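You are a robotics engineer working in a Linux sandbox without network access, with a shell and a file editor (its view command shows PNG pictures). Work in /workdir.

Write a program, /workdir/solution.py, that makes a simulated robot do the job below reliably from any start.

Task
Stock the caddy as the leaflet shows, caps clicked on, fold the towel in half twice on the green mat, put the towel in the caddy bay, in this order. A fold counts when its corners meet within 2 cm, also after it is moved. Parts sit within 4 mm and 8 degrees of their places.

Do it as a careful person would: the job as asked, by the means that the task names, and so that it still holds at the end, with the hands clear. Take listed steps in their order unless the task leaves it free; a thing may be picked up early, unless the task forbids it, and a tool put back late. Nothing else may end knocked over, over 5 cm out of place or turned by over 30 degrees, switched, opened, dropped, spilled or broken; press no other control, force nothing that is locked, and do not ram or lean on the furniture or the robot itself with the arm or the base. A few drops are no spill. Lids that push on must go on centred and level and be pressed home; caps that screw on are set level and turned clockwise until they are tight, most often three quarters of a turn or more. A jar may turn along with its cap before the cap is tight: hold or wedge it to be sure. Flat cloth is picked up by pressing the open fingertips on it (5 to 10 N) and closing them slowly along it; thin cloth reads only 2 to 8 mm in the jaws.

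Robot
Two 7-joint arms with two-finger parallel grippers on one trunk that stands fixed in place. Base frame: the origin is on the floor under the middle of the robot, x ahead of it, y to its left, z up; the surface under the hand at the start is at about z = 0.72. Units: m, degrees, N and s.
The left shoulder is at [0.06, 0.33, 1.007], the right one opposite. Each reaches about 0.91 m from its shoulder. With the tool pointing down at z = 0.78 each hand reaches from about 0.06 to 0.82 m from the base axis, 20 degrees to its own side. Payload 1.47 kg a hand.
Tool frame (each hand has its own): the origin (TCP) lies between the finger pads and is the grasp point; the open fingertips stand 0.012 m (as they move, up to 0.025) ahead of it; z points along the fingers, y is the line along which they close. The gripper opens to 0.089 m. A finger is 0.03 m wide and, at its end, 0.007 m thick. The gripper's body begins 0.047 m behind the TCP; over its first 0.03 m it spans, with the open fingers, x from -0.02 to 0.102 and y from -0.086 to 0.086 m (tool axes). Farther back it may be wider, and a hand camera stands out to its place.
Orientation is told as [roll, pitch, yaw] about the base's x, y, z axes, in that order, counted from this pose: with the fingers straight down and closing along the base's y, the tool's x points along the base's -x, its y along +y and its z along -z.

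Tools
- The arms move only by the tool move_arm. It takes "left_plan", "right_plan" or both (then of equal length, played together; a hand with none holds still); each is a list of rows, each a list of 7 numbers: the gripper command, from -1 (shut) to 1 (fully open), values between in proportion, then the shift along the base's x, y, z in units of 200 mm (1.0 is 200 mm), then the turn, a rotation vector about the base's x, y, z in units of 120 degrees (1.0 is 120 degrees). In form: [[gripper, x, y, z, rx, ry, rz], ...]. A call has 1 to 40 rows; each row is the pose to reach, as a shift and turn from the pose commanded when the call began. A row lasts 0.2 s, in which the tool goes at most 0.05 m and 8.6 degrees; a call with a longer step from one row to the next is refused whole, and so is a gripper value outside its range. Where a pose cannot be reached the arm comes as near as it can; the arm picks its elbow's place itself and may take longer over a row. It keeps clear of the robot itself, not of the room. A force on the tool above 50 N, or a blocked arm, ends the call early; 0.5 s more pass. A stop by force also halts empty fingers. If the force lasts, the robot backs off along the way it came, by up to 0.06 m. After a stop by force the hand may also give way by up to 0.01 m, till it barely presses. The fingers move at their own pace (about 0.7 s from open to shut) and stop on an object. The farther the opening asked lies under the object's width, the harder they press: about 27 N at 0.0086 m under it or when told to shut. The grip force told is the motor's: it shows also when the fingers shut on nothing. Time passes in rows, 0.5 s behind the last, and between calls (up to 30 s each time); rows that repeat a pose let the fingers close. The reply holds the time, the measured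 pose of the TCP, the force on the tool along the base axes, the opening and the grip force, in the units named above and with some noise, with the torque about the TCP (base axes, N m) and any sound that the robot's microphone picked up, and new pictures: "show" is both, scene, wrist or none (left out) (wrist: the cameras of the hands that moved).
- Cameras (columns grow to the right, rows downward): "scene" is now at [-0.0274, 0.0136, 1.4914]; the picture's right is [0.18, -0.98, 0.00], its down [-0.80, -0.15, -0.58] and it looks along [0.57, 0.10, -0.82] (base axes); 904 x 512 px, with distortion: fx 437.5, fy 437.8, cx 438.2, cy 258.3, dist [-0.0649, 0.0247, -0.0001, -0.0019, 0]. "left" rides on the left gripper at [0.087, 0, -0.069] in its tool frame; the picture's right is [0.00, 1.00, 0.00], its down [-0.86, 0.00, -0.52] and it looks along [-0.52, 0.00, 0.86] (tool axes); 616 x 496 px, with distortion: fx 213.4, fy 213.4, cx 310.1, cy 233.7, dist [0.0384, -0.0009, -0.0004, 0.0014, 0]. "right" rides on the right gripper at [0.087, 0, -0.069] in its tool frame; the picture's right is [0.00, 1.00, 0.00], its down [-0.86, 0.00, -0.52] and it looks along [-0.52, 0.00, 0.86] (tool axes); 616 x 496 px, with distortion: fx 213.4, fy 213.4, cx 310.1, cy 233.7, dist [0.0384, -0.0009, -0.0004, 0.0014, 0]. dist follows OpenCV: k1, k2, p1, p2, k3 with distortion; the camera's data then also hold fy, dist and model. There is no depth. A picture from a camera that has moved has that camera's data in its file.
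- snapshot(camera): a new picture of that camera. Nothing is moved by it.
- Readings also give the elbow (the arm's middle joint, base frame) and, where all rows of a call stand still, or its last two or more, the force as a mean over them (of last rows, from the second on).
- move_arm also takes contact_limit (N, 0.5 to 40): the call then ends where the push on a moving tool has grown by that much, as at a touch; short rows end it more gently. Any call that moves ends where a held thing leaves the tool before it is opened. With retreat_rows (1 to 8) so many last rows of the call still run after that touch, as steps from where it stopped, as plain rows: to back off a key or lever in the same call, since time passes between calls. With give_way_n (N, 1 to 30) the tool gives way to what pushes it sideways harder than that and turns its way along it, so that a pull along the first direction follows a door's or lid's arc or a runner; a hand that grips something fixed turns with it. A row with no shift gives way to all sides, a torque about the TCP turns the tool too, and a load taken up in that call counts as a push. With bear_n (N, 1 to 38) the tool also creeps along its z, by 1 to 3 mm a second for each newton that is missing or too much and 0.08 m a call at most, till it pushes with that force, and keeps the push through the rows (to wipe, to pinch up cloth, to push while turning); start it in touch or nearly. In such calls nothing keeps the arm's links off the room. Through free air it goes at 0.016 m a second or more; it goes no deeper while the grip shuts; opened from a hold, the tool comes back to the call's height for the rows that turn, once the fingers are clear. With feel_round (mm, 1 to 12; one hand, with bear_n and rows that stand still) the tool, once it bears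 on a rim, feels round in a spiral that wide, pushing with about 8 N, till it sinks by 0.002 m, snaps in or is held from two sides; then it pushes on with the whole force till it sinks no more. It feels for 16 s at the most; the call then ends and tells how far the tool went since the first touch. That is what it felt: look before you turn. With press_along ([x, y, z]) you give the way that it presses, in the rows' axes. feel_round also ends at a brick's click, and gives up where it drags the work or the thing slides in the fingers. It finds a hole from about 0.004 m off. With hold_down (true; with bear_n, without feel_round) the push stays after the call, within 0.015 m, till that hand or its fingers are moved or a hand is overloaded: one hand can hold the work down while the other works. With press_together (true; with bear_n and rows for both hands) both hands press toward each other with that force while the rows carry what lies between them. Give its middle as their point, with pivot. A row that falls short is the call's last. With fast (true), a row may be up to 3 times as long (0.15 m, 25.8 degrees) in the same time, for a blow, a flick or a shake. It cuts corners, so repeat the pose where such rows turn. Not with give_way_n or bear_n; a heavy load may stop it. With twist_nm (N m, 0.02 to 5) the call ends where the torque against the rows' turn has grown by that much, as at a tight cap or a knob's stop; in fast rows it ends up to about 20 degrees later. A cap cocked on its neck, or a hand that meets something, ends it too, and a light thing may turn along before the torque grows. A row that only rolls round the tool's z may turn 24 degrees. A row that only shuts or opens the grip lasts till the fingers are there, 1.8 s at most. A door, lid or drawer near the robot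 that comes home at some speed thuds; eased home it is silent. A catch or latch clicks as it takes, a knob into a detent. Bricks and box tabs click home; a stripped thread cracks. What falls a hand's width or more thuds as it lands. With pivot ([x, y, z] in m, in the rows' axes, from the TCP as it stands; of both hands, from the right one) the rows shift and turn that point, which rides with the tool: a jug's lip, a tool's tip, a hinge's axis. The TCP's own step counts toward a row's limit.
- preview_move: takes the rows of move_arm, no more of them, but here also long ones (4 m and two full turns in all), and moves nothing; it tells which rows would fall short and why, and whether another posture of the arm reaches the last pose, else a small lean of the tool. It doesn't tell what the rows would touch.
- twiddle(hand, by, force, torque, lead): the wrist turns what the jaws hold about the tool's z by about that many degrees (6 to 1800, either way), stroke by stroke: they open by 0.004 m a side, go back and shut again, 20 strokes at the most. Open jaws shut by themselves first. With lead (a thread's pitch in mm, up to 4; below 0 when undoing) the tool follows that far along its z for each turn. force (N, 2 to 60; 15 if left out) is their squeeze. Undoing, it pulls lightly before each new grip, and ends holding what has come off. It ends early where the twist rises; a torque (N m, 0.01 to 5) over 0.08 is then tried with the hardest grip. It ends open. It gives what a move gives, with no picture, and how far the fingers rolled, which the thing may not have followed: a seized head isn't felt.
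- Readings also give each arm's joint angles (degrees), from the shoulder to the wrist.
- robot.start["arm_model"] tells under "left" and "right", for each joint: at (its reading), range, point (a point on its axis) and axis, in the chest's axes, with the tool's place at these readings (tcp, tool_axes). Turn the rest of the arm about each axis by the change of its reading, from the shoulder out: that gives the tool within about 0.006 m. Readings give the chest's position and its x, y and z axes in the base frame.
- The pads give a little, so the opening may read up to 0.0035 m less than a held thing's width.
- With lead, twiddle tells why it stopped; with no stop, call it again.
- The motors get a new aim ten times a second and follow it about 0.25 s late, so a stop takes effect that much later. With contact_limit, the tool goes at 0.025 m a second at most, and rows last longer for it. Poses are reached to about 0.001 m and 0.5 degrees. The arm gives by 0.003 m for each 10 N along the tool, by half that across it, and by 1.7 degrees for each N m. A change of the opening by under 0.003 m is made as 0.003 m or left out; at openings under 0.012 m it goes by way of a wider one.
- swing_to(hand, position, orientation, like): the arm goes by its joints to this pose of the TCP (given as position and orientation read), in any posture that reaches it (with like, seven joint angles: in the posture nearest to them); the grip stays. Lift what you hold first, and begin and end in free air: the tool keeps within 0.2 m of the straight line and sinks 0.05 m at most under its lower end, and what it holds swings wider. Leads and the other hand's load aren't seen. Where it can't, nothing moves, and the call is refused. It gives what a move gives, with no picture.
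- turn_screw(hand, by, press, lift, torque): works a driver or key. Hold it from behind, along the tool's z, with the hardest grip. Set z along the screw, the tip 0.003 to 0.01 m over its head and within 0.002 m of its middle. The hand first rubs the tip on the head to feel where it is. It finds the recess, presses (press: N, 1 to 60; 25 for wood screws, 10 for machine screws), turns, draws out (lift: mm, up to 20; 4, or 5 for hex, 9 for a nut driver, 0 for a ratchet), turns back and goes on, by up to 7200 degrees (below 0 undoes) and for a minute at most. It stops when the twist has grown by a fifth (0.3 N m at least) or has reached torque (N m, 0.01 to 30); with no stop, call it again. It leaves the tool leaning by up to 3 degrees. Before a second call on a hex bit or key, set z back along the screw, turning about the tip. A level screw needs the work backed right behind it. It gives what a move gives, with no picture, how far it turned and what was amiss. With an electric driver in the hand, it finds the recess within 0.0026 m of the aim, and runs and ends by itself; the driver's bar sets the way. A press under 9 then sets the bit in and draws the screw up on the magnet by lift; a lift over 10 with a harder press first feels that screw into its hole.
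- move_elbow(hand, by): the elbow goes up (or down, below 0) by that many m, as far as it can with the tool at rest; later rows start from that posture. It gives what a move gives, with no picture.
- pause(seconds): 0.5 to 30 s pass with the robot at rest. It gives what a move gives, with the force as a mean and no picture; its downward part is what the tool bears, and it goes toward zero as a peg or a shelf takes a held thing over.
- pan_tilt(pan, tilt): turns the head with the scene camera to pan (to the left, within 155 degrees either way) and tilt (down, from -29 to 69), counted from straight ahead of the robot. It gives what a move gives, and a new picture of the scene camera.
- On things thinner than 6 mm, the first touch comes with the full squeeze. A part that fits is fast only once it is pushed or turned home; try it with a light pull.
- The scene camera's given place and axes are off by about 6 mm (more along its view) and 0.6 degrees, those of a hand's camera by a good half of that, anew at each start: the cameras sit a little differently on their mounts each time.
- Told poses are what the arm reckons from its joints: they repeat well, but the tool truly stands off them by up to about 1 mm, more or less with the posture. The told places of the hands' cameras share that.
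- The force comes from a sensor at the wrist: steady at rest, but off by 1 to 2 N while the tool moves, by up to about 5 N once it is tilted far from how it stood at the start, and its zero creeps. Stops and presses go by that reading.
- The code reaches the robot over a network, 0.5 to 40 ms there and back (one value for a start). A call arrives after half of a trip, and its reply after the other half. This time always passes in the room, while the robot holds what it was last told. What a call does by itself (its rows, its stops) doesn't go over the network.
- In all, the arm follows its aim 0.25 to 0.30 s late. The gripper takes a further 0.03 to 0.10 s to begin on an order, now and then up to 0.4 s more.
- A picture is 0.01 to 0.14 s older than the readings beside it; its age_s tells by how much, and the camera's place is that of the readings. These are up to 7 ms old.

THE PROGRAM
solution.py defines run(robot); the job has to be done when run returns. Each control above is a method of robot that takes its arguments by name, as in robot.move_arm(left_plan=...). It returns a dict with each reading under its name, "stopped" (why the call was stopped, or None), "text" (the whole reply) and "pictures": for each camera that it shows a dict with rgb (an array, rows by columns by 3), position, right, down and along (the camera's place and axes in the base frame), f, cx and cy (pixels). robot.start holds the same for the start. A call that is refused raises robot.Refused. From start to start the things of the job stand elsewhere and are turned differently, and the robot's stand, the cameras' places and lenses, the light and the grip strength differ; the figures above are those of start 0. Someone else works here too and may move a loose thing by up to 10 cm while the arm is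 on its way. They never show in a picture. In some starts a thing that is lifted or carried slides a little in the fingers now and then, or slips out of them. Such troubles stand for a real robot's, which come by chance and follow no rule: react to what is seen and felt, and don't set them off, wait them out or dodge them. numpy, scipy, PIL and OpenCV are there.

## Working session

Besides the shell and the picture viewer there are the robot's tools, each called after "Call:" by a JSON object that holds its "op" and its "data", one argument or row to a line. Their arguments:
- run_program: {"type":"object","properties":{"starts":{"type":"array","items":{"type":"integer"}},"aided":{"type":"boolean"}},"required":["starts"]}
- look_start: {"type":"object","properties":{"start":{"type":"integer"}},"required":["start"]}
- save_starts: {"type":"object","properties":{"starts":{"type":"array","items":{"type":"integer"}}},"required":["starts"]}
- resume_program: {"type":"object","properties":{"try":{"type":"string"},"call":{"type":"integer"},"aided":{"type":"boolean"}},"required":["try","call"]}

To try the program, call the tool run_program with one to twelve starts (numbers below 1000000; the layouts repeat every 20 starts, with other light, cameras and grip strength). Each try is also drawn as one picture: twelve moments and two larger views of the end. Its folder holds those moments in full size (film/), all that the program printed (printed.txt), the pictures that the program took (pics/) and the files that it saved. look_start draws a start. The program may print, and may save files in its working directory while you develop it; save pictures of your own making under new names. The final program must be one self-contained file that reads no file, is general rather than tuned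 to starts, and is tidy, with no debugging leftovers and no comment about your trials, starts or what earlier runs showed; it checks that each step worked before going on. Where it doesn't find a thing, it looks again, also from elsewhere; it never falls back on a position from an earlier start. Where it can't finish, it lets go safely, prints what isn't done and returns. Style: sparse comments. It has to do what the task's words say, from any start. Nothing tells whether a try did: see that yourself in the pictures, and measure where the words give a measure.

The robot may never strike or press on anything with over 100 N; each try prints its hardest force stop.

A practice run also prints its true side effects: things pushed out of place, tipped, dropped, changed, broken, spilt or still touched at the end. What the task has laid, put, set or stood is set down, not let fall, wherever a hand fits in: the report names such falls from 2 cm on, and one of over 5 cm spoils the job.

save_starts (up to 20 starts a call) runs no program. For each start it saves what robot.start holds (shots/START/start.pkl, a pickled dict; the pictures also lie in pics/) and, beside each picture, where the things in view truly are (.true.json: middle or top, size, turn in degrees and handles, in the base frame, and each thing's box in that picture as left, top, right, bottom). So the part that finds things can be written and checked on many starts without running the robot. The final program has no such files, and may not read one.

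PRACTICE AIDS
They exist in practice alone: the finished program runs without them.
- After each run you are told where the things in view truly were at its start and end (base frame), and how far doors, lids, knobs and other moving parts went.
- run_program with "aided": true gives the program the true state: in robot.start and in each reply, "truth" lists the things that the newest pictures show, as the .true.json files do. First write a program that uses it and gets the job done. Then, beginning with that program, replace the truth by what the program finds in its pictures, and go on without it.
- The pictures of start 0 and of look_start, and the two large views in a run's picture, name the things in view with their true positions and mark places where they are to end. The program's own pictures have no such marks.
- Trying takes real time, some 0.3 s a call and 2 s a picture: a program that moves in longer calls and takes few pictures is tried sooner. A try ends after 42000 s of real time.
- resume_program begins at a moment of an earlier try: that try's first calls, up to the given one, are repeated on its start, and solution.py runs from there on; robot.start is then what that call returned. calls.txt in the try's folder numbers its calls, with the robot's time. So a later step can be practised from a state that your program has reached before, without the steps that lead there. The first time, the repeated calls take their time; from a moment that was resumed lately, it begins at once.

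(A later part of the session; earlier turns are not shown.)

```bash
cd /workdir && cat src/00_head.py src/10_motion.py src/50_cloth.py
```

```text
"""Stock the cleaning caddy, fold the towel twice on the mat and lay it in the caddy's bay."""
import functools
import itertools
import math

import cv2
import numpy as np
from scipy import ndimage, optimize, spatial, stats
from scipy.spatial.transform import Rotation as Rot

TABLE = 0.72
MAT = TABLE + 0.002
HANDS = ('left', 'right')
SIDES = {'left': 1, 'right': -1}
FULL = 0.089
TOOL_AT_REST = np.diag([-1.0, 1.0, -1.0])
UP = np.array([0.0, 0.0, 1.0])


class Failed(Exception):
    """The job can't be finished."""


class Missed(Exception):
    """A step went wrong, but can be tried again after a fresh look."""


def unit(v):
    return np.asarray(v, float) / max(np.linalg.norm(v), 1e-12)


def at(xy, z):
    return np.array([xy[0], xy[1], z], float)


def heading(v):
    return math.degrees(math.atan2(v[1], v[0]))


def toward(angle):
    return np.array([math.cos(math.radians(angle)), math.sin(math.radians(angle))])


def wrap(angle):
    return (angle + 180) % 360 - 180


def turn2(angle):
    c, s = toward(angle)
    return np.array([[c, -s], [s, c]])


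def attitude(yaw, pitch=0.0):
    return Rot.from_euler('xyz', [0, pitch, yaw], degrees=True)


def lean(tilt, direction):
    """Rotation that swings the fingers by tilt degrees toward a compass direction."""
    return Rot.from_rotvec(at(toward(direction - 90), 0) * math.radians(tilt))


def split(rot):
    """A hand's rotation as a lean (rotation vector) and a yaw."""
    axis = rot.apply(UP)
    tilt = unit(np.cross(UP, axis)) * math.acos(np.clip(axis[2], -1, 1))
    return tilt, math.degrees((Rot.from_rotvec(-tilt) * rot).as_rotvec()[2])


# ---------------------------------------------------------------- cameras and arms

class View:
    """A picture with its camera; fix is the mounting error (shift, rotation vector), gap the hand's opening."""

    def __init__(self, picture, fix=np.zeros(6), gap=None):
        self.picture, self.fix, self.gap = picture, fix, gap
        self.rgb = picture['rgb']
        axes = np.array([picture['right'], picture['down'], picture['along']], float)
        self.pos = np.array(picture['position'], float) + fix[:3] @ axes
        self.axes = Rot.from_rotvec(fix[3:]).as_matrix() @ axes
        self.f = np.array([picture['f'], picture.get('fy', picture['f'])], float)
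        self.centre = np.array([picture['cx'], picture['cy']], float)
        self.dist = np.array(picture.get('dist', np.zeros(5)), float)

    def with_fix(self, fix):
        return View(self.picture, fix, self.gap)

    def project(self, points):
        q = (np.asarray(points, float) - self.pos) @ self.axes.T
        depth = np.maximum(q[..., 2], 1e-6)
        x, y = np.clip(q[..., 0] / depth, -2.2, 2.2), np.clip(q[..., 1] / depth, -2.2, 2.2)
        k1, k2, p1, p2, k3 = self.dist
        r2 = x * x + y * y
        gain = 1 + r2 * (k1 + r2 * (k2 + r2 * k3))
        return np.stack([x * gain + 2 * p1 * x * y + p2 * (r2 + 2 * x * x),
                         y * gain + 2 * p2 * x * y + p1 * (r2 + 2 * y * y)], -1) * self.f + self.centre

    def rays(self, pixels):
        pixels = np.asarray(pixels, float)
        lens = np.array([[self.f[0], 0, self.centre[0]], [0, self.f[1], self.centre[1]], [0, 0, 1]])
        flat = cv2.undistortPointsIter(pixels.reshape(-1, 1, 2), lens, self.dist, None, None, (3, 20, 1e-9))
        rays = np.c_[flat.reshape(-1, 2), np.ones(len(flat))] @ self.axes
        return (rays / np.linalg.norm(rays, axis=1)[:, None]).reshape(pixels.shape[:-1] + (3,))

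    def on_level(self, pixels, z):
        rays = self.rays(pixels)
        return self.pos + rays * ((z - self.pos[2]) / rays[..., 2])[..., None]

    def sample(self, image, points, outside=0):
        uv = self.project(points).astype(np.float32)
        grid = uv.reshape(-1, uv.shape[-2], 2)
        values = cv2.remap(image, grid, None, cv2.INTER_LINEAR, borderValue=(outside,) * 4)
        return values.reshape(uv.shape[:-1] + image.shape[2:])


class Chain:
    """Kinematics of one arm."""

    def __init__(self, model, chest):
        self.at = np.radians(model['at'])
        self.low, self.high = np.radians(model['range']).T
        self.points = np.array(model['point']) + chest
        self.axes = np.array([unit(a) for a in model['axis']])
        self.skews = np.array([np.cross(np.eye(3), a) for a in self.axes])
        self.tcp = np.array(model['tcp']) + chest
        self.tool = Rot.from_matrix(np.array(model['tool_axes']).T).as_matrix()
        self.shoulder = self.points[0]
        self.side = np.sign(self.shoulder[1])

    def forward(self, joints):
        rot, shift, points, axes = np.eye(3), np.zeros(3), [], []
        for axis, skew, point, angle in zip(self.axes, self.skews, self.points, joints - self.at):
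            points.append(rot @ point + shift)
            axes.append(rot @ axis)
            step = np.eye(3) + math.sin(angle) * skew + (1 - math.cos(angle)) * skew @ skew
            shift = shift + rot @ (point - step @ point)
            rot = rot @ step
        return rot @ self.tcp + shift, rot @ self.tool, np.array(points), np.array(axes)

    def wrist(self, pos, rot):
        return pos + rot.apply([0, 0, 0.245])

    def twist(self, pos, rot):
        """Rough angle of the last joint with the elbow up."""
        return wrap(180 + self.side * (split(rot)[1] - heading(self.wrist(pos, rot) - self.shoulder)))

    def posture(self, pos, rot, elbow=0.0, bent=30.0):
        """Joint angles for a pose with joint 3 held at elbow degrees, or None."""
        first = -self.side * heading(self.wrist(pos, rot) - self.shoulder)
        joints = np.radians([first - 0.8 * elbow, 30, elbow, 85, 0, 60, self.twist(pos, rot)])
        aim, free = rot.as_matrix() @ TOOL_AT_REST, [0, 1, 3, 4, 5, 6]
        for _ in range(30):
            tcp, tool, points, axes = self.forward(joints)
            error = np.r_[pos - tcp, 0.3 * cv2.Rodrigues(aim @ tool.T)[0].ravel()]
            if np.linalg.norm(error) < 3e-4:
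                joints = np.degrees(joints)
                joints[6] = wrap(joints[6])
                inside = np.all((joints > np.degrees(self.low) + 6) & (joints < np.degrees(self.high) - 6))
                return joints if inside and joints[3] > bent else None
            jacobian = np.c_[np.cross(axes, tcp - points), 0.3 * axes].T[:, free]
            step = jacobian.T @ np.linalg.solve(jacobian @ jacobian.T + 1e-4 * np.eye(6), error)
            joints[free] += step * min(1, 0.5 / np.abs(step).max())
        return None


class Arms:
    """Absolute moves on top of the robot's relative rows."""

    def __init__(self, robot):
        self.robot = robot
        self.reply = robot.start
        chest = np.array(self.reply['chest position'])
        self.chain = {h: Chain(robot.start['arm_model'][h], chest) for h in HANDS}
        self.gap = {h: FULL for h in HANDS}
        self.aim = {h: self.pose(h) for h in HANDS}
        self.fix = {name: np.zeros(6) for name in (*HANDS, 'scene')}
        self.short = False
        self.snaps = 0

    def pose(self, hand):
        return (np.array(self.reply[hand + '_position'], float),
                Rot.from_euler('xyz', self.reply[hand + '_orientation'], degrees=True))

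    def force(self, hand):
        return np.array(self.reply[hand + '_force'], float)

    def opening(self, hand):
        return self.reply[hand + '_opening']

    def look(self, camera):
        picture = self.robot.snapshot(camera=camera)['pictures'][camera]
        return View(picture, self.fix[camera], self.opening(camera) if camera in HANDS else None)

    def line(self, hand, pos=None, rot=None, gap=None, step=0.045, count=None, start=None):
        """Rows (position, rotation, gap) along a straight line, turning the way the wrist can."""
        pos0, rot0 = start[:2] if start else self.aim[hand]
        pos = pos0 if pos is None else np.array(pos, float)
        rot = rot0 if rot is None else rot
        gap = (start[2] if start else self.gap[hand]) if gap is None else gap
        (tilt0, yaw0), (tilt, yaw) = split(rot0), split(rot)
        chain = self.chain[hand]
        wanted = chain.side * (chain.twist(pos, rot) - chain.twist(pos0, rot0))
        turn = wrap(yaw - yaw0)
        if abs(turn) > 5:
            turn = wanted + wrap(turn - wanted)
        angle = math.hypot(turn, math.degrees(np.linalg.norm(tilt - tilt0)))
        count = max(count or 1, math.ceil(np.linalg.norm(pos - pos0) / step), math.ceil(angle / 7.5))
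        return [(pos0 + (pos - pos0) * t, Rot.from_rotvec(tilt0 + (tilt - tilt0) * t) * attitude(yaw0 + turn * t), gap)
                for t in np.arange(1, count + 1) / count]

    def play(self, ways, **options):
        """Run the rows of one or both hands; True if all of them ran."""
        count = max(len(way) for way in ways.values())
        ways = {h: list(way) + [way[-1]] * (count - len(way)) for h, way in ways.items()}
        first = 0
        while first < count:
            plans = {h: [[min(1.0, 2 * gap / FULL - 1), *((pos - self.aim[h][0]) / 0.2),
                          *(np.degrees((rot * self.aim[h][1].inv()).as_rotvec()) / 120)]
                         for pos, rot, gap in way[first:first + 40]] for h, way in ways.items()}
            size = min(next((i for i, row in enumerate(plan) if np.linalg.norm(row[4:]) > 1.4), len(plan))
                       for plan in plans.values())
            self.reply = self.robot.move_arm(
                **{h + '_plan': np.array(plan[:size]).tolist() for h, plan in plans.items()}, **options)
            first += size
            self.short = 'out of reach' in self.reply['text']
            self.snaps += 'snap' in self.reply['text'] or 'click' in self.reply['text']
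            astray = self.short or bool(self.reply['stopped'])
            for h, way in ways.items():
                pos, rot, self.gap[h] = way[first - 1]
                drifted = np.linalg.norm(self.force(h)) < 2 and np.linalg.norm(self.pose(h)[0] - pos) > 0.002
                self.aim[h] = self.pose(h) if astray or drifted or 'bear_n' in options else (pos, rot)
            if astray:
                return False
        return True

    def move(self, hand, pos=None, rot=None, gap=None, step=0.045, count=None, **options):
        return self.play({hand: self.line(hand, pos, rot, gap, step, count)}, **options)

    def swing(self, hand, pos, rot):
        """Go by the joints to a pose in free air, in a known posture."""
        postures = (self.chain[hand].posture(pos, rot, elbow) for elbow in (0, -20, 20))
        joints = next((joints for joints in postures if joints is not None), None)
        if joints is None:
            return False
        try:
            self.reply = self.robot.swing_to(hand=hand, position=[float(v) for v in pos], like=joints.tolist(),
                                             orientation=rot.as_euler('xyz', degrees=True).tolist())
        except self.robot.Refused:
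            return False
        arrived = np.linalg.norm(self.pose(hand)[0] - pos) < 0.004 and not self.reply['stopped']
        self.aim[hand] = (np.array(pos, float), rot) if arrived else self.pose(hand)
        return arrived



# ---------------------------------------------------------------- fingertip moves

TIP = 0.025
FINGER = 0.015


def gentle(poses):
    return all(np.linalg.norm(b[0] - a[0]) < 0.048 and (b[1] * a[1].inv()).magnitude() < math.radians(8.2)
               for a, b in zip(poses, poses[1:]))


class Hands:
    """Moves of the fingertips. A stance is (tip, nose, pitch, roll): the compass direction of the hand's camera
    side, how far the fingers point that way, and how far to the left of it. The hands lean further where their
    reach needs it."""

    def __init__(self, arms):
        self.arms = arms
        self.bearing, self.parked = {}, set()

    def tip(self, hand):
        pos, rot = self.arms.aim[hand]
        return pos - rot.apply(UP) * TIP

    def pose(self, hand, tip, nose, pitch, roll=0):
        rot = lean(roll, nose + 90) * attitude(nose + 180, pitch)
        return self.eased(hand, tip + rot.apply(UP) * TIP, rot)

    def eased(self, hand, pos, rot):
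        tip = pos - rot.apply(UP) * TIP
        home, axis = self.arms.chain[hand].shoulder - tip, rot.apply(UP)
        far = np.linalg.norm(home)
        least, most = np.arccos(np.clip((far ** 2 + 0.27 ** 2 - np.array([0.3, 0.695]) ** 2) / (2 * far * 0.27), -1, 0.97))
        angle = math.acos(axis @ home / far)
        rot = Rot.from_rotvec(unit(np.cross(home, axis)) * (np.clip(angle, least, most) - angle)) * rot
        return tip + rot.apply(UP) * TIP, rot

    def enter(self, hand, tip, nose, pitch=0):
        arrived = self.arms.swing(hand, *self.pose(hand, np.array(tip, float), nose, pitch))
        if arrived:
            self.bearing[hand] = (nose, pitch, 0)
            self.parked.discard(hand)
        return arrived

    def park(self, hand):
        if hand not in self.parked and self.enter(hand, [0.3, SIDES[hand] * 0.55, 1.03], 0):
            self.parked.add(hand)
        return hand in self.parked

    def go(self, ways, step=0.04, gap=None, **options):
        """Follow ways {hand: [stance, ...]} of equal length together; a stance may be cut short."""
        arms = self.arms
        rows = {h: [(*arms.aim[h], None)] for h in ways}
        last = {h: (self.tip(h), *self.bearing[h]) for h in ways}
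        for goals in zip(*ways.values()):
            goals = {h: (np.array(goal[0], float), *goal[1:], *last[h][len(goal):]) for h, goal in zip(ways, goals)}
            least = max(math.ceil(np.linalg.norm(goals[h][0] - last[h][0]) / step - 1e-6) for h in ways) or 1
            for count in range(least, least + 60):
                legs = {h: [self.pose(h, *(a + (b - a) * t for a, b in zip(last[h], goals[h])))
                            for t in np.arange(1, count + 1) / count] for h in ways}
                if all(gentle(legs[h]) and gentle([self.pose(h, *last[h]), legs[h][0]]) for h in ways):
                    break
            for h in ways:
                if not gentle([rows[h][-1], legs[h][0]]):
                    legs[h] = arms.line(h, *legs[h][0], start=rows[h][-1]) + legs[h][1:]
                rows[h] += [(*leg[:2], arms.gap[h] if gap is None else gap) for leg in legs[h]]
            last = goals
        self.bearing.update({h: last[h][1:] for h in ways})
        return arms.play({h: rows[h][1:] for h in ways}, **options)
```

```bash
cd /workdir && for f in dev/common.py dev/ev.py dev/e50.py dev/dbg.py dev/mks.sh dev/mock4.py dev/harness.py; do echo "#### $f"; cat $f; done
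```

```text
#### dev/common.py

import traceback, os
_advance = Towel.advance
STATES = []
def _adv(self):
    STATES.append(dict(t=self.arms.reply['time_s'], mat=[*self.mat.xy, self.mat.yaw, *(2 * self.mat.half)], caddy=[*self.caddy.xy, self.caddy.yaw],
                       fix={k: v.tolist() for k, v in self.arms.fix.items()}, folds=self.folds))
    pickle.dump(STATES, open('states.pkl', 'wb'))
    return _advance(self)
Towel.advance = _adv
def coin(n=2): return os.urandom(1)[0] % n
def towel_only(robot):
    a = Arms(robot); H = Hands(a)
    H.park('left')
    S = Stocker(a, H)
    S.survey()
    T = truth(robot.start); bodies = []
    for n, t in T.items():
        if n in NAMES: bodies.append(Body(NAMES[n], at(t['centre'], TABLE)))
    log('STOCKED', a.reply['time_s'])
    a.move('right', at(a.aim['right'][0], 1.0), gap=FULL)
    H.park('right')
    try:
        Towel(a, H, S.caddy, bodies).stow()
    except Failed as e:
        log('FAILED', e)
    except Exception:
        log(traceback.format_exc()); print('CRASH in towel')
    a.look('scene'); log('END', a.reply['time_s']); folded(2)
#### dev/ev.py

EVENTS = []
def rec(tag, **values):
    EVENTS.append(dict(tag=tag, t=TRUE.get('now'), c=own(), towel=TRUE.get('towel'), shot=len(SHOTS) - 1, **values))
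    pickle.dump(EVENTS, open('events.pkl', 'wb'))
    c = own()
    if c is None: return
    mm = lambda v: (1000 * np.array(v)).round().astype(int).tolist()
    if tag == 'fold1':
        q = values['quad']; TRUE['top'], TRUE['low'] = ([int(np.linalg.norm(c[:, :2] - p, axis=1).argmin()) for p in q[k]] for k in ([0, 3], [1, 2]))
    if tag == 'even':
        log('   EVEN', TRUE['now'], 'seen', mm(values['shorts']), mm(values['aside']), 'true', mm((c[TRUE['low']] - c[TRUE['top']])[:, :2] @ turn2(values['axis'] - 90)), 'z', mm(c[TRUE['top'] + TRUE['low'], 2] - MAT))
    if tag in ('square', 'bay'):
        p = c[[TRUE['low'][0], *TRUE['top'], TRUE['low'][1]]]; A = turn2(values['axis']); f = lambda q: mm((q - p[0, :2]) @ A)
        log('  ', tag.upper(), TRUE['now'], 'plies', f(p[1:, :2]), 'z', mm(p[:, 2] - MAT), 'max', mm(spatial.distance.pdist(p).max()), 'seen top', f(values['top']), 'corner', f(values['corner']), 'lowest', f(values['lowest']) if 'lowest' in values else '')
def mark(T, tag, cam='right', **values):
    a = T.arms
    for one in (HANDS if cam == 'both' else [cam] if cam else []): a.look(one)
    rec(tag, o=[a.opening(h) for h in HANDS], tips=[T.hands.tip(h) for h in HANDS], **values)
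    c = own()
    if c is None: return
    p = c[[TRUE['low'][0], *TRUE['top'], TRUE['low'][1]]]
    log('  ', tag, a.reply['time_s'], np.sort(1000 * spatial.distance.pdist(c)).round().astype(int).tolist(), 'z', (1000 * (p[:, 2] - MAT)).round().astype(int).tolist(), [a.opening(h) for h in HANDS], {k: round(float(v), 3) for k, v in values.items() if k in ('drop', 'length')})
#### dev/e50.py

UNTIL = 760
_opp = Towel.opposite_corners
def _opposite(self):
    if self.arms.reply['time_s'] > UNTIL: raise Failed('time')
    return _opp(self)
Towel.opposite_corners = _opposite
_adv2 = Towel.advance
def _advance2(self):
    if self.arms.reply['time_s'] > UNTIL + 480: raise Failed('time')
    return _adv2(self)
Towel.advance = _advance2

def run(robot):
    a = Arms(robot); H = Hands(a)
    H.park('left')
    S = Stocker(a, H)
    try:
        S.stock()
    except Failed as e:
        print('FAILED', e); log('FAILED', e)
    except Exception:
        log(traceback.format_exc()); print('CRASH in stock')
    log('STOCKED', a.reply['time_s'])
    a.move('right', at(a.aim['right'][0], 1.0), gap=FULL)
    H.park('right')
    try:
        Towel(a, H, S.caddy, list(S.bodies.values())).stow()
        log('DONE')
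    except Failed as e:
        log('FAILED', e)
    except Exception:
        log(traceback.format_exc()); print('CRASH in towel')
    a.look('scene'); log('END', a.reply['time_s']); folded(2)
#### dev/dbg.py

# ---- dev only
import pickle, time
def note(a, h, tag=''):
    r = a.reply
    keep = [l[:170] for l in r['text'].split('\n') if not l.startswith(('left_', 'right_', 'chest', 'head', 'time', 'left joints', 'right joints', 'stopped in row'))]
    log(tag, "t", r['time_s'], f"{r[h + '_position']} {r[h + '_orientation']} F{r[h + '_force']} o{r[h + '_opening']} g{r[h + '_grip_force']} q{[round(v) for v in r[h + '_joint angles']]}", 'STOP' if r['stopped'] else '', keep or '')
def truth(r):
    return {t['name']: t for t in r.get('truth', [])}
def tw(r):
    t = truth(r).get('towel')
    if t:
        c = np.array(t['own_corners'])
        log("   towel", t['own_corners'], 'open', t['lies_open'], 'top', t['top_z'], 'sides', np.round(np.linalg.norm(c - np.roll(c, 1, 0), axis=1), 3))
        return c
def brief(a, h, tag):
    r = a.reply
    log(f"{tag} {h[0]} t{r['time_s']} z{r[h+'_position'][2]} F{r[h+'_force']} o{r[h+'_opening']} g{r[h+'_grip_force']}", [l[:110] for l in r['text'].split('\n') if not l.startswith(('left_', 'right_', 'chest', 'head', 'time', 'left joints', 'right joints', 'stops so'))] or '')
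def park(a, h):
    a.swing(h, np.array([0.3, a.chain[h].side * 0.55, 1.05]), attitude(180))
def corners(a, cam='scene'):
    return tw(a.robot.snapshot(camera=cam))
MODEL = {'left': {'at': [31.41, -6.32, -2.9, 120.87, -0.37, 65.41, -151.31], 'range': [[-175.0, 175.0], [-116.0, 118.0], [-175.0, 175.0], [-3.0, 181.0], [-175.0, 175.0], [-95.0, 178.0], [-175.0, 175.0]], 'point': [[0.06, 0.33, 0.0], [0.06, 0.33, 0.0], [0.0325, 0.3468, 0.2912], [0.0783, 0.3219, 0.297], [0.3801, 0.1574, 0.2251], [0.3801, 0.1574, 0.2251], [0.4469, 0.1209, 0.1281]], 'axis': [[0.0, 0.0, -1.0], [0.5212, 0.8534, 0.0], [0.0939, -0.0573, -0.9939], [0.4777, 0.8785, -0.0056], [-0.7979, 0.4365, 0.4157], [0.48, 0.8773, 0.0002], [-0.0005, 0.0, 1.0]], 'slides': [False, False, False, False, False, False, False], 'tcp': [0.4469, 0.1209, -0.0217], 'tool_axes': [[-1.0, 0.0, -0.0005], [0.0, 1.0, 0.0], [0.0005, 0.0, -1.0]]}, 'right': {'at': [80.16, -31.32, -48.12, 124.14, -23.24, 78.9, -138.75], 'range': [[-175.0, 175.0], [-116.0, 118.0], [-175.0, 175.0], [-3.0, 181.0], [-175.0, 175.0], [-95.0, 178.0], [-175.0, 175.0]], 'point': [[0.06, -0.33, 0.0], [0.06, -0.33, 0.0], [0.034, -0.4801, 0.2503], [0.0776, -0.4573, 0.2685], [0.3607, -0.2496, 0.2726], [0.3607, -0.2496, 0.2726], [0.4179, -0.1995, 0.1756]], 'axis': [[0.0, 0.0, 1.0], [-0.9853, 0.171, 0.0], [-0.0889, -0.5122, 0.8543], [-0.5489, 0.7408, 0.3871], [0.7378, 0.6471, -0.1922], [-0.6594, 0.7518, -0.0002], [0.0003, 0.0, -1.0]], 'slides': [False, False, False, False, False, False, False], 'tcp': [0.4179, -0.1995, 0.0258], 'tool_axes': [[-1.0, -0.0001, -0.0003], [-0.0001, 1.0, 0.0], [0.0003, 0.0, -1.0]]}}
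LOG = []
def log(*args):
    with open('log.txt', 'a') as f: print(*args, file=f)
def resumed(robot):
    robot.start.setdefault('arm_model', MODEL)
    a = Arms(robot)
    for h in HANDS:
        a.gap[h] = 0 if a.opening(h) < 0.012 else a.opening(h)
    return a
def hands_resumed(a):
    H = Hands(a)
    for h in HANDS:
        r = a.aim[h][1]; nose = wrap(split(r)[1] + 180)
        f = lambda v: (r.inv() * lean(v[2], v[0] + 90) * attitude(v[0] + 180, v[1])).as_rotvec()
        H.bearing[h] = tuple(optimize.least_squares(f, [nose, 0, 0]).x.round(1))
    return H

_play = Arms.play
def _logged(self, ways, **options):
    ok = _play(self, ways, **options)
    if not ok and 'as much as was asked' not in self.reply['text'] or 'thud' in self.reply['text']: log('   !!', self.reply['time_s'], [l[:200] for l in self.reply['text'].split('\n') if not l.startswith(('left_', 'right_', 'chest', 'head', 'time', 'left joints', 'right joints', 'stops so'))], [[round(v) for v in self.reply[h + '_joint angles']] for h in ways])
    return ok
Arms.play = _logged
_swing = Arms.swing
def _swung(self, hand, pos, rot):
    ok = _swing(self, hand, pos, rot)
    if not ok: log('   !! swing failed', hand, np.round(pos, 3), rot.as_euler('xyz', degrees=True).round())
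    return ok
Arms.swing = _swung

NAMES={'air duster can':'can','wipes pot':'pot','blue spray bottle':'blue bottle','green spray bottle':'green bottle','swab tube':'swab tube','keyboard brush':'brush','label remover bottle':'remover','blue spray cap':'blue cap','green spray cap':'green cap','red spray cap':'red cap','teal pot lid':'lid'}
TRUE = {}
SHOTS = []
def _look(self, camera):
    r = dict(self.robot.snapshot(camera=camera), time_s=self.reply.get('time_s', 0))
    for n, t in truth(r).items():
        n = NAMES.get(n, n); old = TRUE.get(n)
        if old and 'centre' in t and n != 'towel' and np.linalg.norm(np.subtract(t['centre'], old['centre'])) > 0.004 and n != TRUE.get('held'):
            log('  ## MOVED', n, old['centre'], '->', t['centre'], 'tilt', t.get('tilt'), 'yaw', old['yaw'], t['yaw'], 'between', old['t'], r['time_s'])
        TRUE[n] = dict(t, t=r['time_s'])
    TRUE['now'] = r['time_s']
    p = r['pictures'][camera]
    SHOTS.append(dict(camera=camera, t=r['time_s'], fix=self.fix[camera].copy(), truth=truth(r), gap=self.opening(camera) if camera in HANDS else None,
                      pose={h: (self.pose(h)[0], self.pose(h)[1].as_matrix()) for h in HANDS}))
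    pickle.dump(SHOTS, open('shots.pkl', 'wb'))
    return View(p, self.fix[camera], self.opening(camera) if camera in HANDS else None)
Arms.look = _look
def off(body):
    t = TRUE.get(body.name)
    if not t: return 'no truth'
    e = (body.point(body.shape.height / 2) - t['centre']) * 1000
    return f"[{e[0]:.1f} {e[1]:.1f} {e[2]:.1f} tilt {t['tilt']}{'' if t['t'] == TRUE['now'] else ' OLD'}]"

_pick = Stocker.pick
def _picked(self, body, *args):
    TRUE['held'] = None
    _pick(self, body, *args)
    TRUE['held'] = body.name
Stocker.pick = _picked

def spread_of(a, tag, cam='scene'):
    t = truth(a.robot.snapshot(camera=cam)).get('towel')
    if not t: return log(tag, 'no towel')
    c = np.array(t['own_corners']); d = c[:, None] - c[None]
    log(tag, 'mean', c.mean(0).round(3), 'rel', ((c - c.mean(0)) * 1000).round().astype(int).tolist(), 'max xy %.0f 3d %.0f' % (1000 * np.linalg.norm(d[..., :2], axis=2).max(), 1000 * np.linalg.norm(d, axis=2).max()), 'open', t['lies_open'], 'top', t['top_z'], 'o', a.opening('left'), a.opening('right'))
    return c
def start2(robot):
    a = resumed(robot); T = Towel(a); H = T.hands = hands_resumed(a)
    T.mat = Mat(0.5603, 0.2494, 0, 0.46, 0.40)
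    a.fix.update(scene=np.array([0.0047, -0.0034, 0.0051, -0.0057, -0.0015, -0.0062]), left=np.array([0.0003, -0.0017, -0.0097, -0.0023, 0.006, 0.0031]), right=np.array([-0.0016, -0.0012, 0.0016, 0.0023, -0.0071, 0.0023]))
    return a, T, H

def own():
    t = TRUE.get('towel')
    return np.array(t['own_corners']) if t else None
def nearest(p):
    c = own()
    if c is None: return ''
    d = np.linalg.norm(c[:, :2] - p, axis=1); return f'true corner {d.argmin()} at {1000 * d.min():.0f} z {c[d.argmin(), 2]}'
def folded(folds):
    c = own()
    if c is None: return
    d = 1000 * np.linalg.norm(c[:, None] - c[None], axis=2)
    log('   true', c.round(3).tolist(), 'open', TRUE['towel']['lies_open'], 'top', TRUE['towel']['top_z'], 'DIST', np.sort(d[np.triu_indices(4, 1)]).round().astype(int).tolist())
def stocked(caddy):
    s = Stocker.__new__(Stocker); s.caddy, s.bodies = caddy, {}
    for n in ORDER: s.bodies[n] = s.seat(n)
    return list(s.bodies.values())
#### dev/mks.sh
#!/bin/bash
cd /workdir; cat src/[0-8]*.py dev/dbg.py dev/common.py "$@" > solution.py; python3 -c "import ast;ast.parse(open('solution.py').read())"; python3 -m pyflakes solution.py 2>/dev/null | grep undefined; wc -l solution.py
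#### dev/mock4.py
# crash test of the towel loop in solution.py with the kinematic robot and synthetic outlines
import sys,os,pickle,numpy as np
src=open('/workdir/dev/harness.py').read()
os.makedirs('/workdir/tmp/mock',exist_ok=True); os.chdir('/workdir/tmp/mock'); open('log.txt','w')
exec(compile(open('/workdir/solution.py').read(),'solution.py','exec'))
S=pickle.load(open('/workdir/shots/2/start.pkl','rb')); L=pickle.load(open('/workdir/tmp/layouts.pkl','rb')); k=int(sys.argv[1])
exec(src[src.index('class Robot'):src.index('WHERE={}')])
class R(Robot):
    def snapshot(s,camera): return {'pictures':{camera:S['pictures'][camera]},'truth':[dict(name='towel',own_corners=[[.5,.4,.723],[.5,.41,.724],[.51,.4,.725],[.5,.4,.73]],lies_open=.3,top_z=.74)]}
r=R(); A=Arms(r); H=Hands(A); caddy=Caddy(*L[k]['caddy'])
for h in HANDS: H.park(h)
T=Towel(A,H,caddy,stocked(caddy)); m=Mat(*L[k]['mat'],0,.46,.40); T.unmoved=lambda o:None
def survey(): T.mat=m
T.survey=survey; FLAT=[0]
def outline():
    A.look('scene'); sc=m.world([-.06,.005])
    if T.folds in (1,1.5): FLAT[0]=0; r.taut=[]; return rect(sc,(.3,.18),CREASE)
    r.taut=[.43,.25]
    if T.folds==2 and BAYED[0]: BAYED[0]=0; return rect(caddy.world(BAY),(.15,.18 if np.random.rand()<.5 else .1),0)
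    if T.folds==2: return rect(sc+.075*toward(CREASE),(.15,.18),CREASE)
    if T.folds==3: return rect(caddy.world(BAY),(.15,.18),0)
    if FLAT[0]: r.taut=[.26]; return rect(m.world([-.165,.045])+.15*toward(SPREAD),(.36,.3),SPREAD)
    return rect(m.xy,(.2,.2),30)
T.outline=outline; BAYED=[0]; UNTIL=3000
def carry(*a):
    BAYED[0]=Towel.carry(T,*a); return BAYED[0]
T.carry=carry; T.hang=lambda: (Towel.hang(T),np.random.rand()*.25)[1]
top_corner0=top_corner
def top_corner(view,c,o,k):
    top_corner0(view,c,o,k); return c-np.random.rand()*.012*toward(o)*(np.random.rand()<.8)
opening0=A.opening
A.opening=lambda h: .01 if opening0(h)<.004 and sys._getframe(1).f_code.co_name=='<genexpr>' and sys._getframe(2).f_code.co_name=='gather' and np.random.rand()<.3 else opening0(h)
def towel_in(view,centre,half,cell,z=0):
    if half==0.045: return wedge(centre,LAST)
    if half==0.07:
        o=rect(centre,(.05,.05),0); o.corner=lambda outward,w:centre; return o
    if half==0.04: return rect(m.world([-.165,.045])+.15*toward(SPREAD),(.36,.3),SPREAD)
    if half==0.25: return wedge(m.world([-.225,-.2])+.1*toward(42),42)
    FLAT[0]=1; c=(H.tip('right')[:2]+H.tip('left')[:2])/2+.21*toward(DIAGONAL+90)
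    return Outline(np.vstack([wedge(c+s*.04*toward(DIAGONAL),DIAGONAL-90-5*s).points for s in (-1,1)]),.002,np.array([0,0,.77]))
def scoop(hand,tip,skew=0):
    globals()['LAST']=tip[1]; Towel.scoop(T,hand,tip,skew)
T.scoop=scoop; seam=lambda *a: np.random.rand()
try: T.stow()
except Failed as e: print('FAILED',e)
print(r.r['time_s']); print(''.join(l[:120].rstrip()+'\n' for l in open('log.txt') if l.startswith(('STEP','MISS','   hang','   BAY','   !!'))))
#### dev/harness.py
# kinematic clearances of the towel steps in all layouts: harness.py [NAME=value ...] [layouts]
import sys; sys.path.insert(0,'/workdir/dev')
exec(open('/workdir/dev/lib.py').read())
from scipy.spatial import cKDTree
top_corner=lambda v,c,o,k: c-0.012*toward(o+30)
for n in 'log corners spread_of folded brief rec mark'.split(): globals()[n]=lambda *a,**k: None
nearest=lambda p:''
import time
args=[a for a in sys.argv[1:] if '=' not in a]
for a in sys.argv[1:]:
    if '=' in a: exec(a)
L=pickle.load(open('/workdir/tmp/layouts.pkl','rb'))
S=pickle.load(open('/workdir/shots/0/start.pkl','rb'))
class Robot:
    class Refused(Exception): pass
    def __init__(s): s.start=S; s.r=dict(S,stopped=None,time_s=0); s.rows=[]; s.taut=None
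    def state(s): return {h:(np.array(s.r[h+'_position']),Rot.from_euler('xyz',s.r[h+'_orientation'],degrees=True),s.r[h+'_opening']) for h in HANDS}
    def snapshot(s,camera): return {'pictures':{camera:S['pictures'][camera]}}
    def swing_to(s,hand,position,orientation,like=None):
        s.r=dict(s.r,text=''); s.r[hand+'_position']=position; s.r[hand+'_orientation']=orientation; s.rows.append(s.state()); s.r['time_s']+=3; return s.r
    def move_arm(s,**kw):
        s0=s.state(); n=max(len(kw.get(h+'_plan',[])) for h in HANDS); s.r=dict(s.r,text='',stopped=None); s.r['time_s']+=0.5+0.2*n
        for h in HANDS:
            if h+'_plan' in kw:
                P=np.array(kw[h+'_plan']); assert 1<=len(P)<=40 and np.abs(P[:,0]).max()<=1
                Q=np.vstack([np.zeros(7),P]); assert np.linalg.norm(np.diff(Q[:,1:4],axis=0),axis=1).max()<=0.25001
                R=Rot.from_rotvec(np.radians(Q[:,4:]*120)); assert np.degrees((R[1:]*R[:-1].inv()).magnitude()).max()<=8.6
        for i in range(n):
            for h in HANDS:
                if h+'_plan' in kw:
                    p=np.array(kw[h+'_plan'][i])
                    s.r[h+'_position']=(s0[h][0]+p[1:4]*0.2).tolist()
                    s.r[h+'_orientation']=(Rot.from_rotvec(np.radians(p[4:]*120))*s0[h][1]).as_euler('xyz',degrees=True).tolist()
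                    s.r[h+'_opening']=max(0.003,(p[0]+1)/2*0.089)
            if i%2==0 or i==n-1: s.rows.append(s.state())
            if 'contact_limit' in kw and 'left_plan' in kw and 'right_plan' in kw and s.taut:
                st=s.state(); tips=[st[h][0]-st[h][1].apply(UP)*TIP for h in HANDS]
                if np.linalg.norm(tips[0]-tips[1])>s.taut[0]: s.taut.pop(0); s.r['stopped']='x'; break
        return s.r
def rect(c,size,yaw):
    g=level_grid((0,0),np.array(size)/2,0.002,0)[...,:2].reshape(-1,2)
    return Outline(np.array(c)+g@turn2(yaw).T,0.002,np.array([0,0,.77]))
def wedge(tip,nose):
    return rect(tip+0.05*2**.5*toward(nose),(.1,.1),nose+45)
WHERE={}
def judge(A,rows,bodies,caddy):
    WHERE.clear()
    worst=dict(hand=1,arm=1,part=1,caddy=1,j7=0,j4=180,ik=0,j6=0,tiltl=0,tiltr=0)
    for st in rows:
        sk,cl={},{}
        for h,(pos,rot,gap) in st.items():
            j=A.chain[h].posture(pos,rot,0,bent=10)
            cl[h]=pos+np.vstack(hand_points(gap))@tool_axes(rot).T
            worst['tilt'+h[0]]=max(worst['tilt'+h[0]],math.degrees(np.linalg.norm(split(rot)[0])))
            if j is None: worst['ik']+=1; WHERE['ik']=h[0]+str(((pos-at(m.xy,MAT))*100).round().astype(int).tolist()); continue
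            p=A.chain[h].forward(np.radians(j))[2]; pts=[p[0],p[3],p[4],p[6],pos+rot.apply(UP)*0.12]
            sk[h]=np.vstack([np.linspace(a,b,10) for a,b in zip(pts,pts[1:])])
            worst['j7']=max(worst['j7'],abs(j[6])); worst['j4']=min(worst['j4'],j[3]); worst['j6']=max(worst['j6'],abs(j[5]-40))
            full=cl[h]; tip=pos-rot.apply(UP)*TIP-at(m.xy,MAT); tag=h[0]+str((tip*100).round().astype(int).tolist()).replace(' ','')
            v=min(*(body_distance(full,b).min() for b in bodies),*(body_distance(sk[h][:31],b).min()-0.06 for b in bodies))
            if v<worst['part']: worst['part']=v; WHERE['part']=tag
            uv=caddy.local(full[:,:2]); outside=np.linalg.norm(np.maximum(np.abs(uv)-CADDY_HALF,0),axis=-1); inside=np.clip((BAY_HALF-np.abs(uv-BAY)).min(-1),0,1)
            v=np.hypot(outside+inside,np.maximum(full[:,2]-CADDY_TOP,0)).min()
            if v<worst['caddy']: worst['caddy']=v; WHERE['caddy']=tag
        v=cKDTree(cl['left']).query(cl['right'])[0].min()
        if v<worst['hand']: worst['hand']=v; WHERE['hand']=tag
        if len(sk)==2: worst['arm']=min(worst['arm'],cKDTree(sk['left']).query(sk['right'])[0].min())
    return worst
def show(k,name,w,t):
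    print(f"{k:2d} {name:7s} t{t:3.0f}",' '.join(f"{n} {v*1000:4.0f}" for n,v in w.items() if n in('hand','arm','part','caddy')),' '.join(f"{n} {v:3.0f}" for n,v in w.items() if n not in('hand','arm','part','caddy')),*(f'{n}@{v}' for n,v in WHERE.items() if n=='ik' or w[n]<0.03))
STEPS=globals().get('STEPS','open,once,align,twice,carry').split(',')
for k in [int(a) for a in args] or (0,2,6,9,10,14,17):
    r=Robot(); A=Arms(r); H=Hands(A); caddy=Caddy(*L[k]['caddy'])
    s=Stocker.__new__(Stocker); s.caddy,s.bodies=caddy,{}
    for n in ORDER: s.bodies[n]=s.seat(n)
    bodies=list(s.bodies.values())
    T=Towel(A,H,caddy,bodies); m=T.mat=Mat(*L[k]['mat'],0,.46,.40); T.unmoved=lambda o:None
    for h in HANDS: H.park(h)
    T.half,T.short,T.force,T.top,T.low=.1795,.052,5,[0,1],[2,3]
    def towel_in(view,centre,half,cell,z=0):
        if half==0.045: return wedge(centre,LAST)
        if half==0.07:
            o=rect(centre,(.05,.05),0); o.corner=lambda outward,w:centre; return o
        if half==0.04: return rect(FLAT,(.36,.3),SPREAD)
        return QUEUE.pop(0)()
    def scoop(hand,tip,skew=0):
        globals()['LAST']=tip[1]; Towel.scoop(T,hand,tip,skew)
    T.scoop=scoop
    def apex():
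        c=(H.tip('right')[:2]+H.tip('left')[:2])/2+.21*toward(DIAGONAL+90)
        return Outline(np.vstack([wedge(c+s*.04*toward(DIAGONAL),DIAGONAL-90-5*s).points for s in (-1,1)]),.002,np.array([0,0,.77]))
    tail=lambda:wedge(m.world([-.225,-.2])+.1*toward(42),42)
    def whole(hand,outline,inwards):
        sc=[0.05*(hand=='left'),0.05*(hand=='right')]
        globals()['seam']=lambda *a: sc.pop(0)
        T.scoop('left',T.loose_tip(outline)); T.opposite_corners(); T.short_edge(); T.lay_out()
    FLAT=m.world([-.165,.045])+.15*toward(SPREAD)
    sc=m.world(globals().get('STRIP',[-0.06,0.005]))
    packet=rect(sc+.075*toward(CREASE),(.15,.18),CREASE)
    def carry(f):
        q=packet.quad(CREASE,0); T.lowest=q.corners[3]; T.square_up(q); T.hang=lambda:0; T.carry(q,q.corners[3]); T.withdraw(); T.lies_in_bay(rect(caddy.world(BAY),(.15,.18),0))
    def al(): T.even_up(rect(sc,(.3,.18),CREASE).quad(CREASE,0))
    def out(outline,inwards):
        T.pluck(outline,inwards); print('   ',np.round(H.bearing['left'])); T.trail(); T.let_go(['left'])
    for name,taut,queue,f in (('open',[.43,.25],[tail]*3+[apex],lambda:whole('right',rect(m.world([-.03,0.03]),(.2,.2),30),range(-120,121,15))),
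        ('openl',[.43,.25],[tail]*3+[apex],lambda:whole('left',packet,[CREASE-225])),
        ('bay',[],[tail],lambda:out(rect(caddy.world(BAY),(.15,.18),0),-45)),
        ('once',[.26],[],lambda:T.fold_once(rect(FLAT,(.36,.3),SPREAD).quad(SPREAD,0))),
        ('twice',[],[],lambda:T.fold_twice(rect(sc,(.3,.18),CREASE).quad(CREASE,0))),
        ('align',[],[],al),('carry',[],[],lambda:carry(0))):
        if name not in STEPS: continue
        r.rows=[]; r.taut=taut; QUEUE=queue; t0=r.r['time_s']
        try: f(); T.withdraw()
        except Missed as e: print('MISSED',e); T.holding=set(); T.withdraw()
        show(k,name,judge(A,r.rows,bodies,caddy),r.r['time_s']-t0)
```

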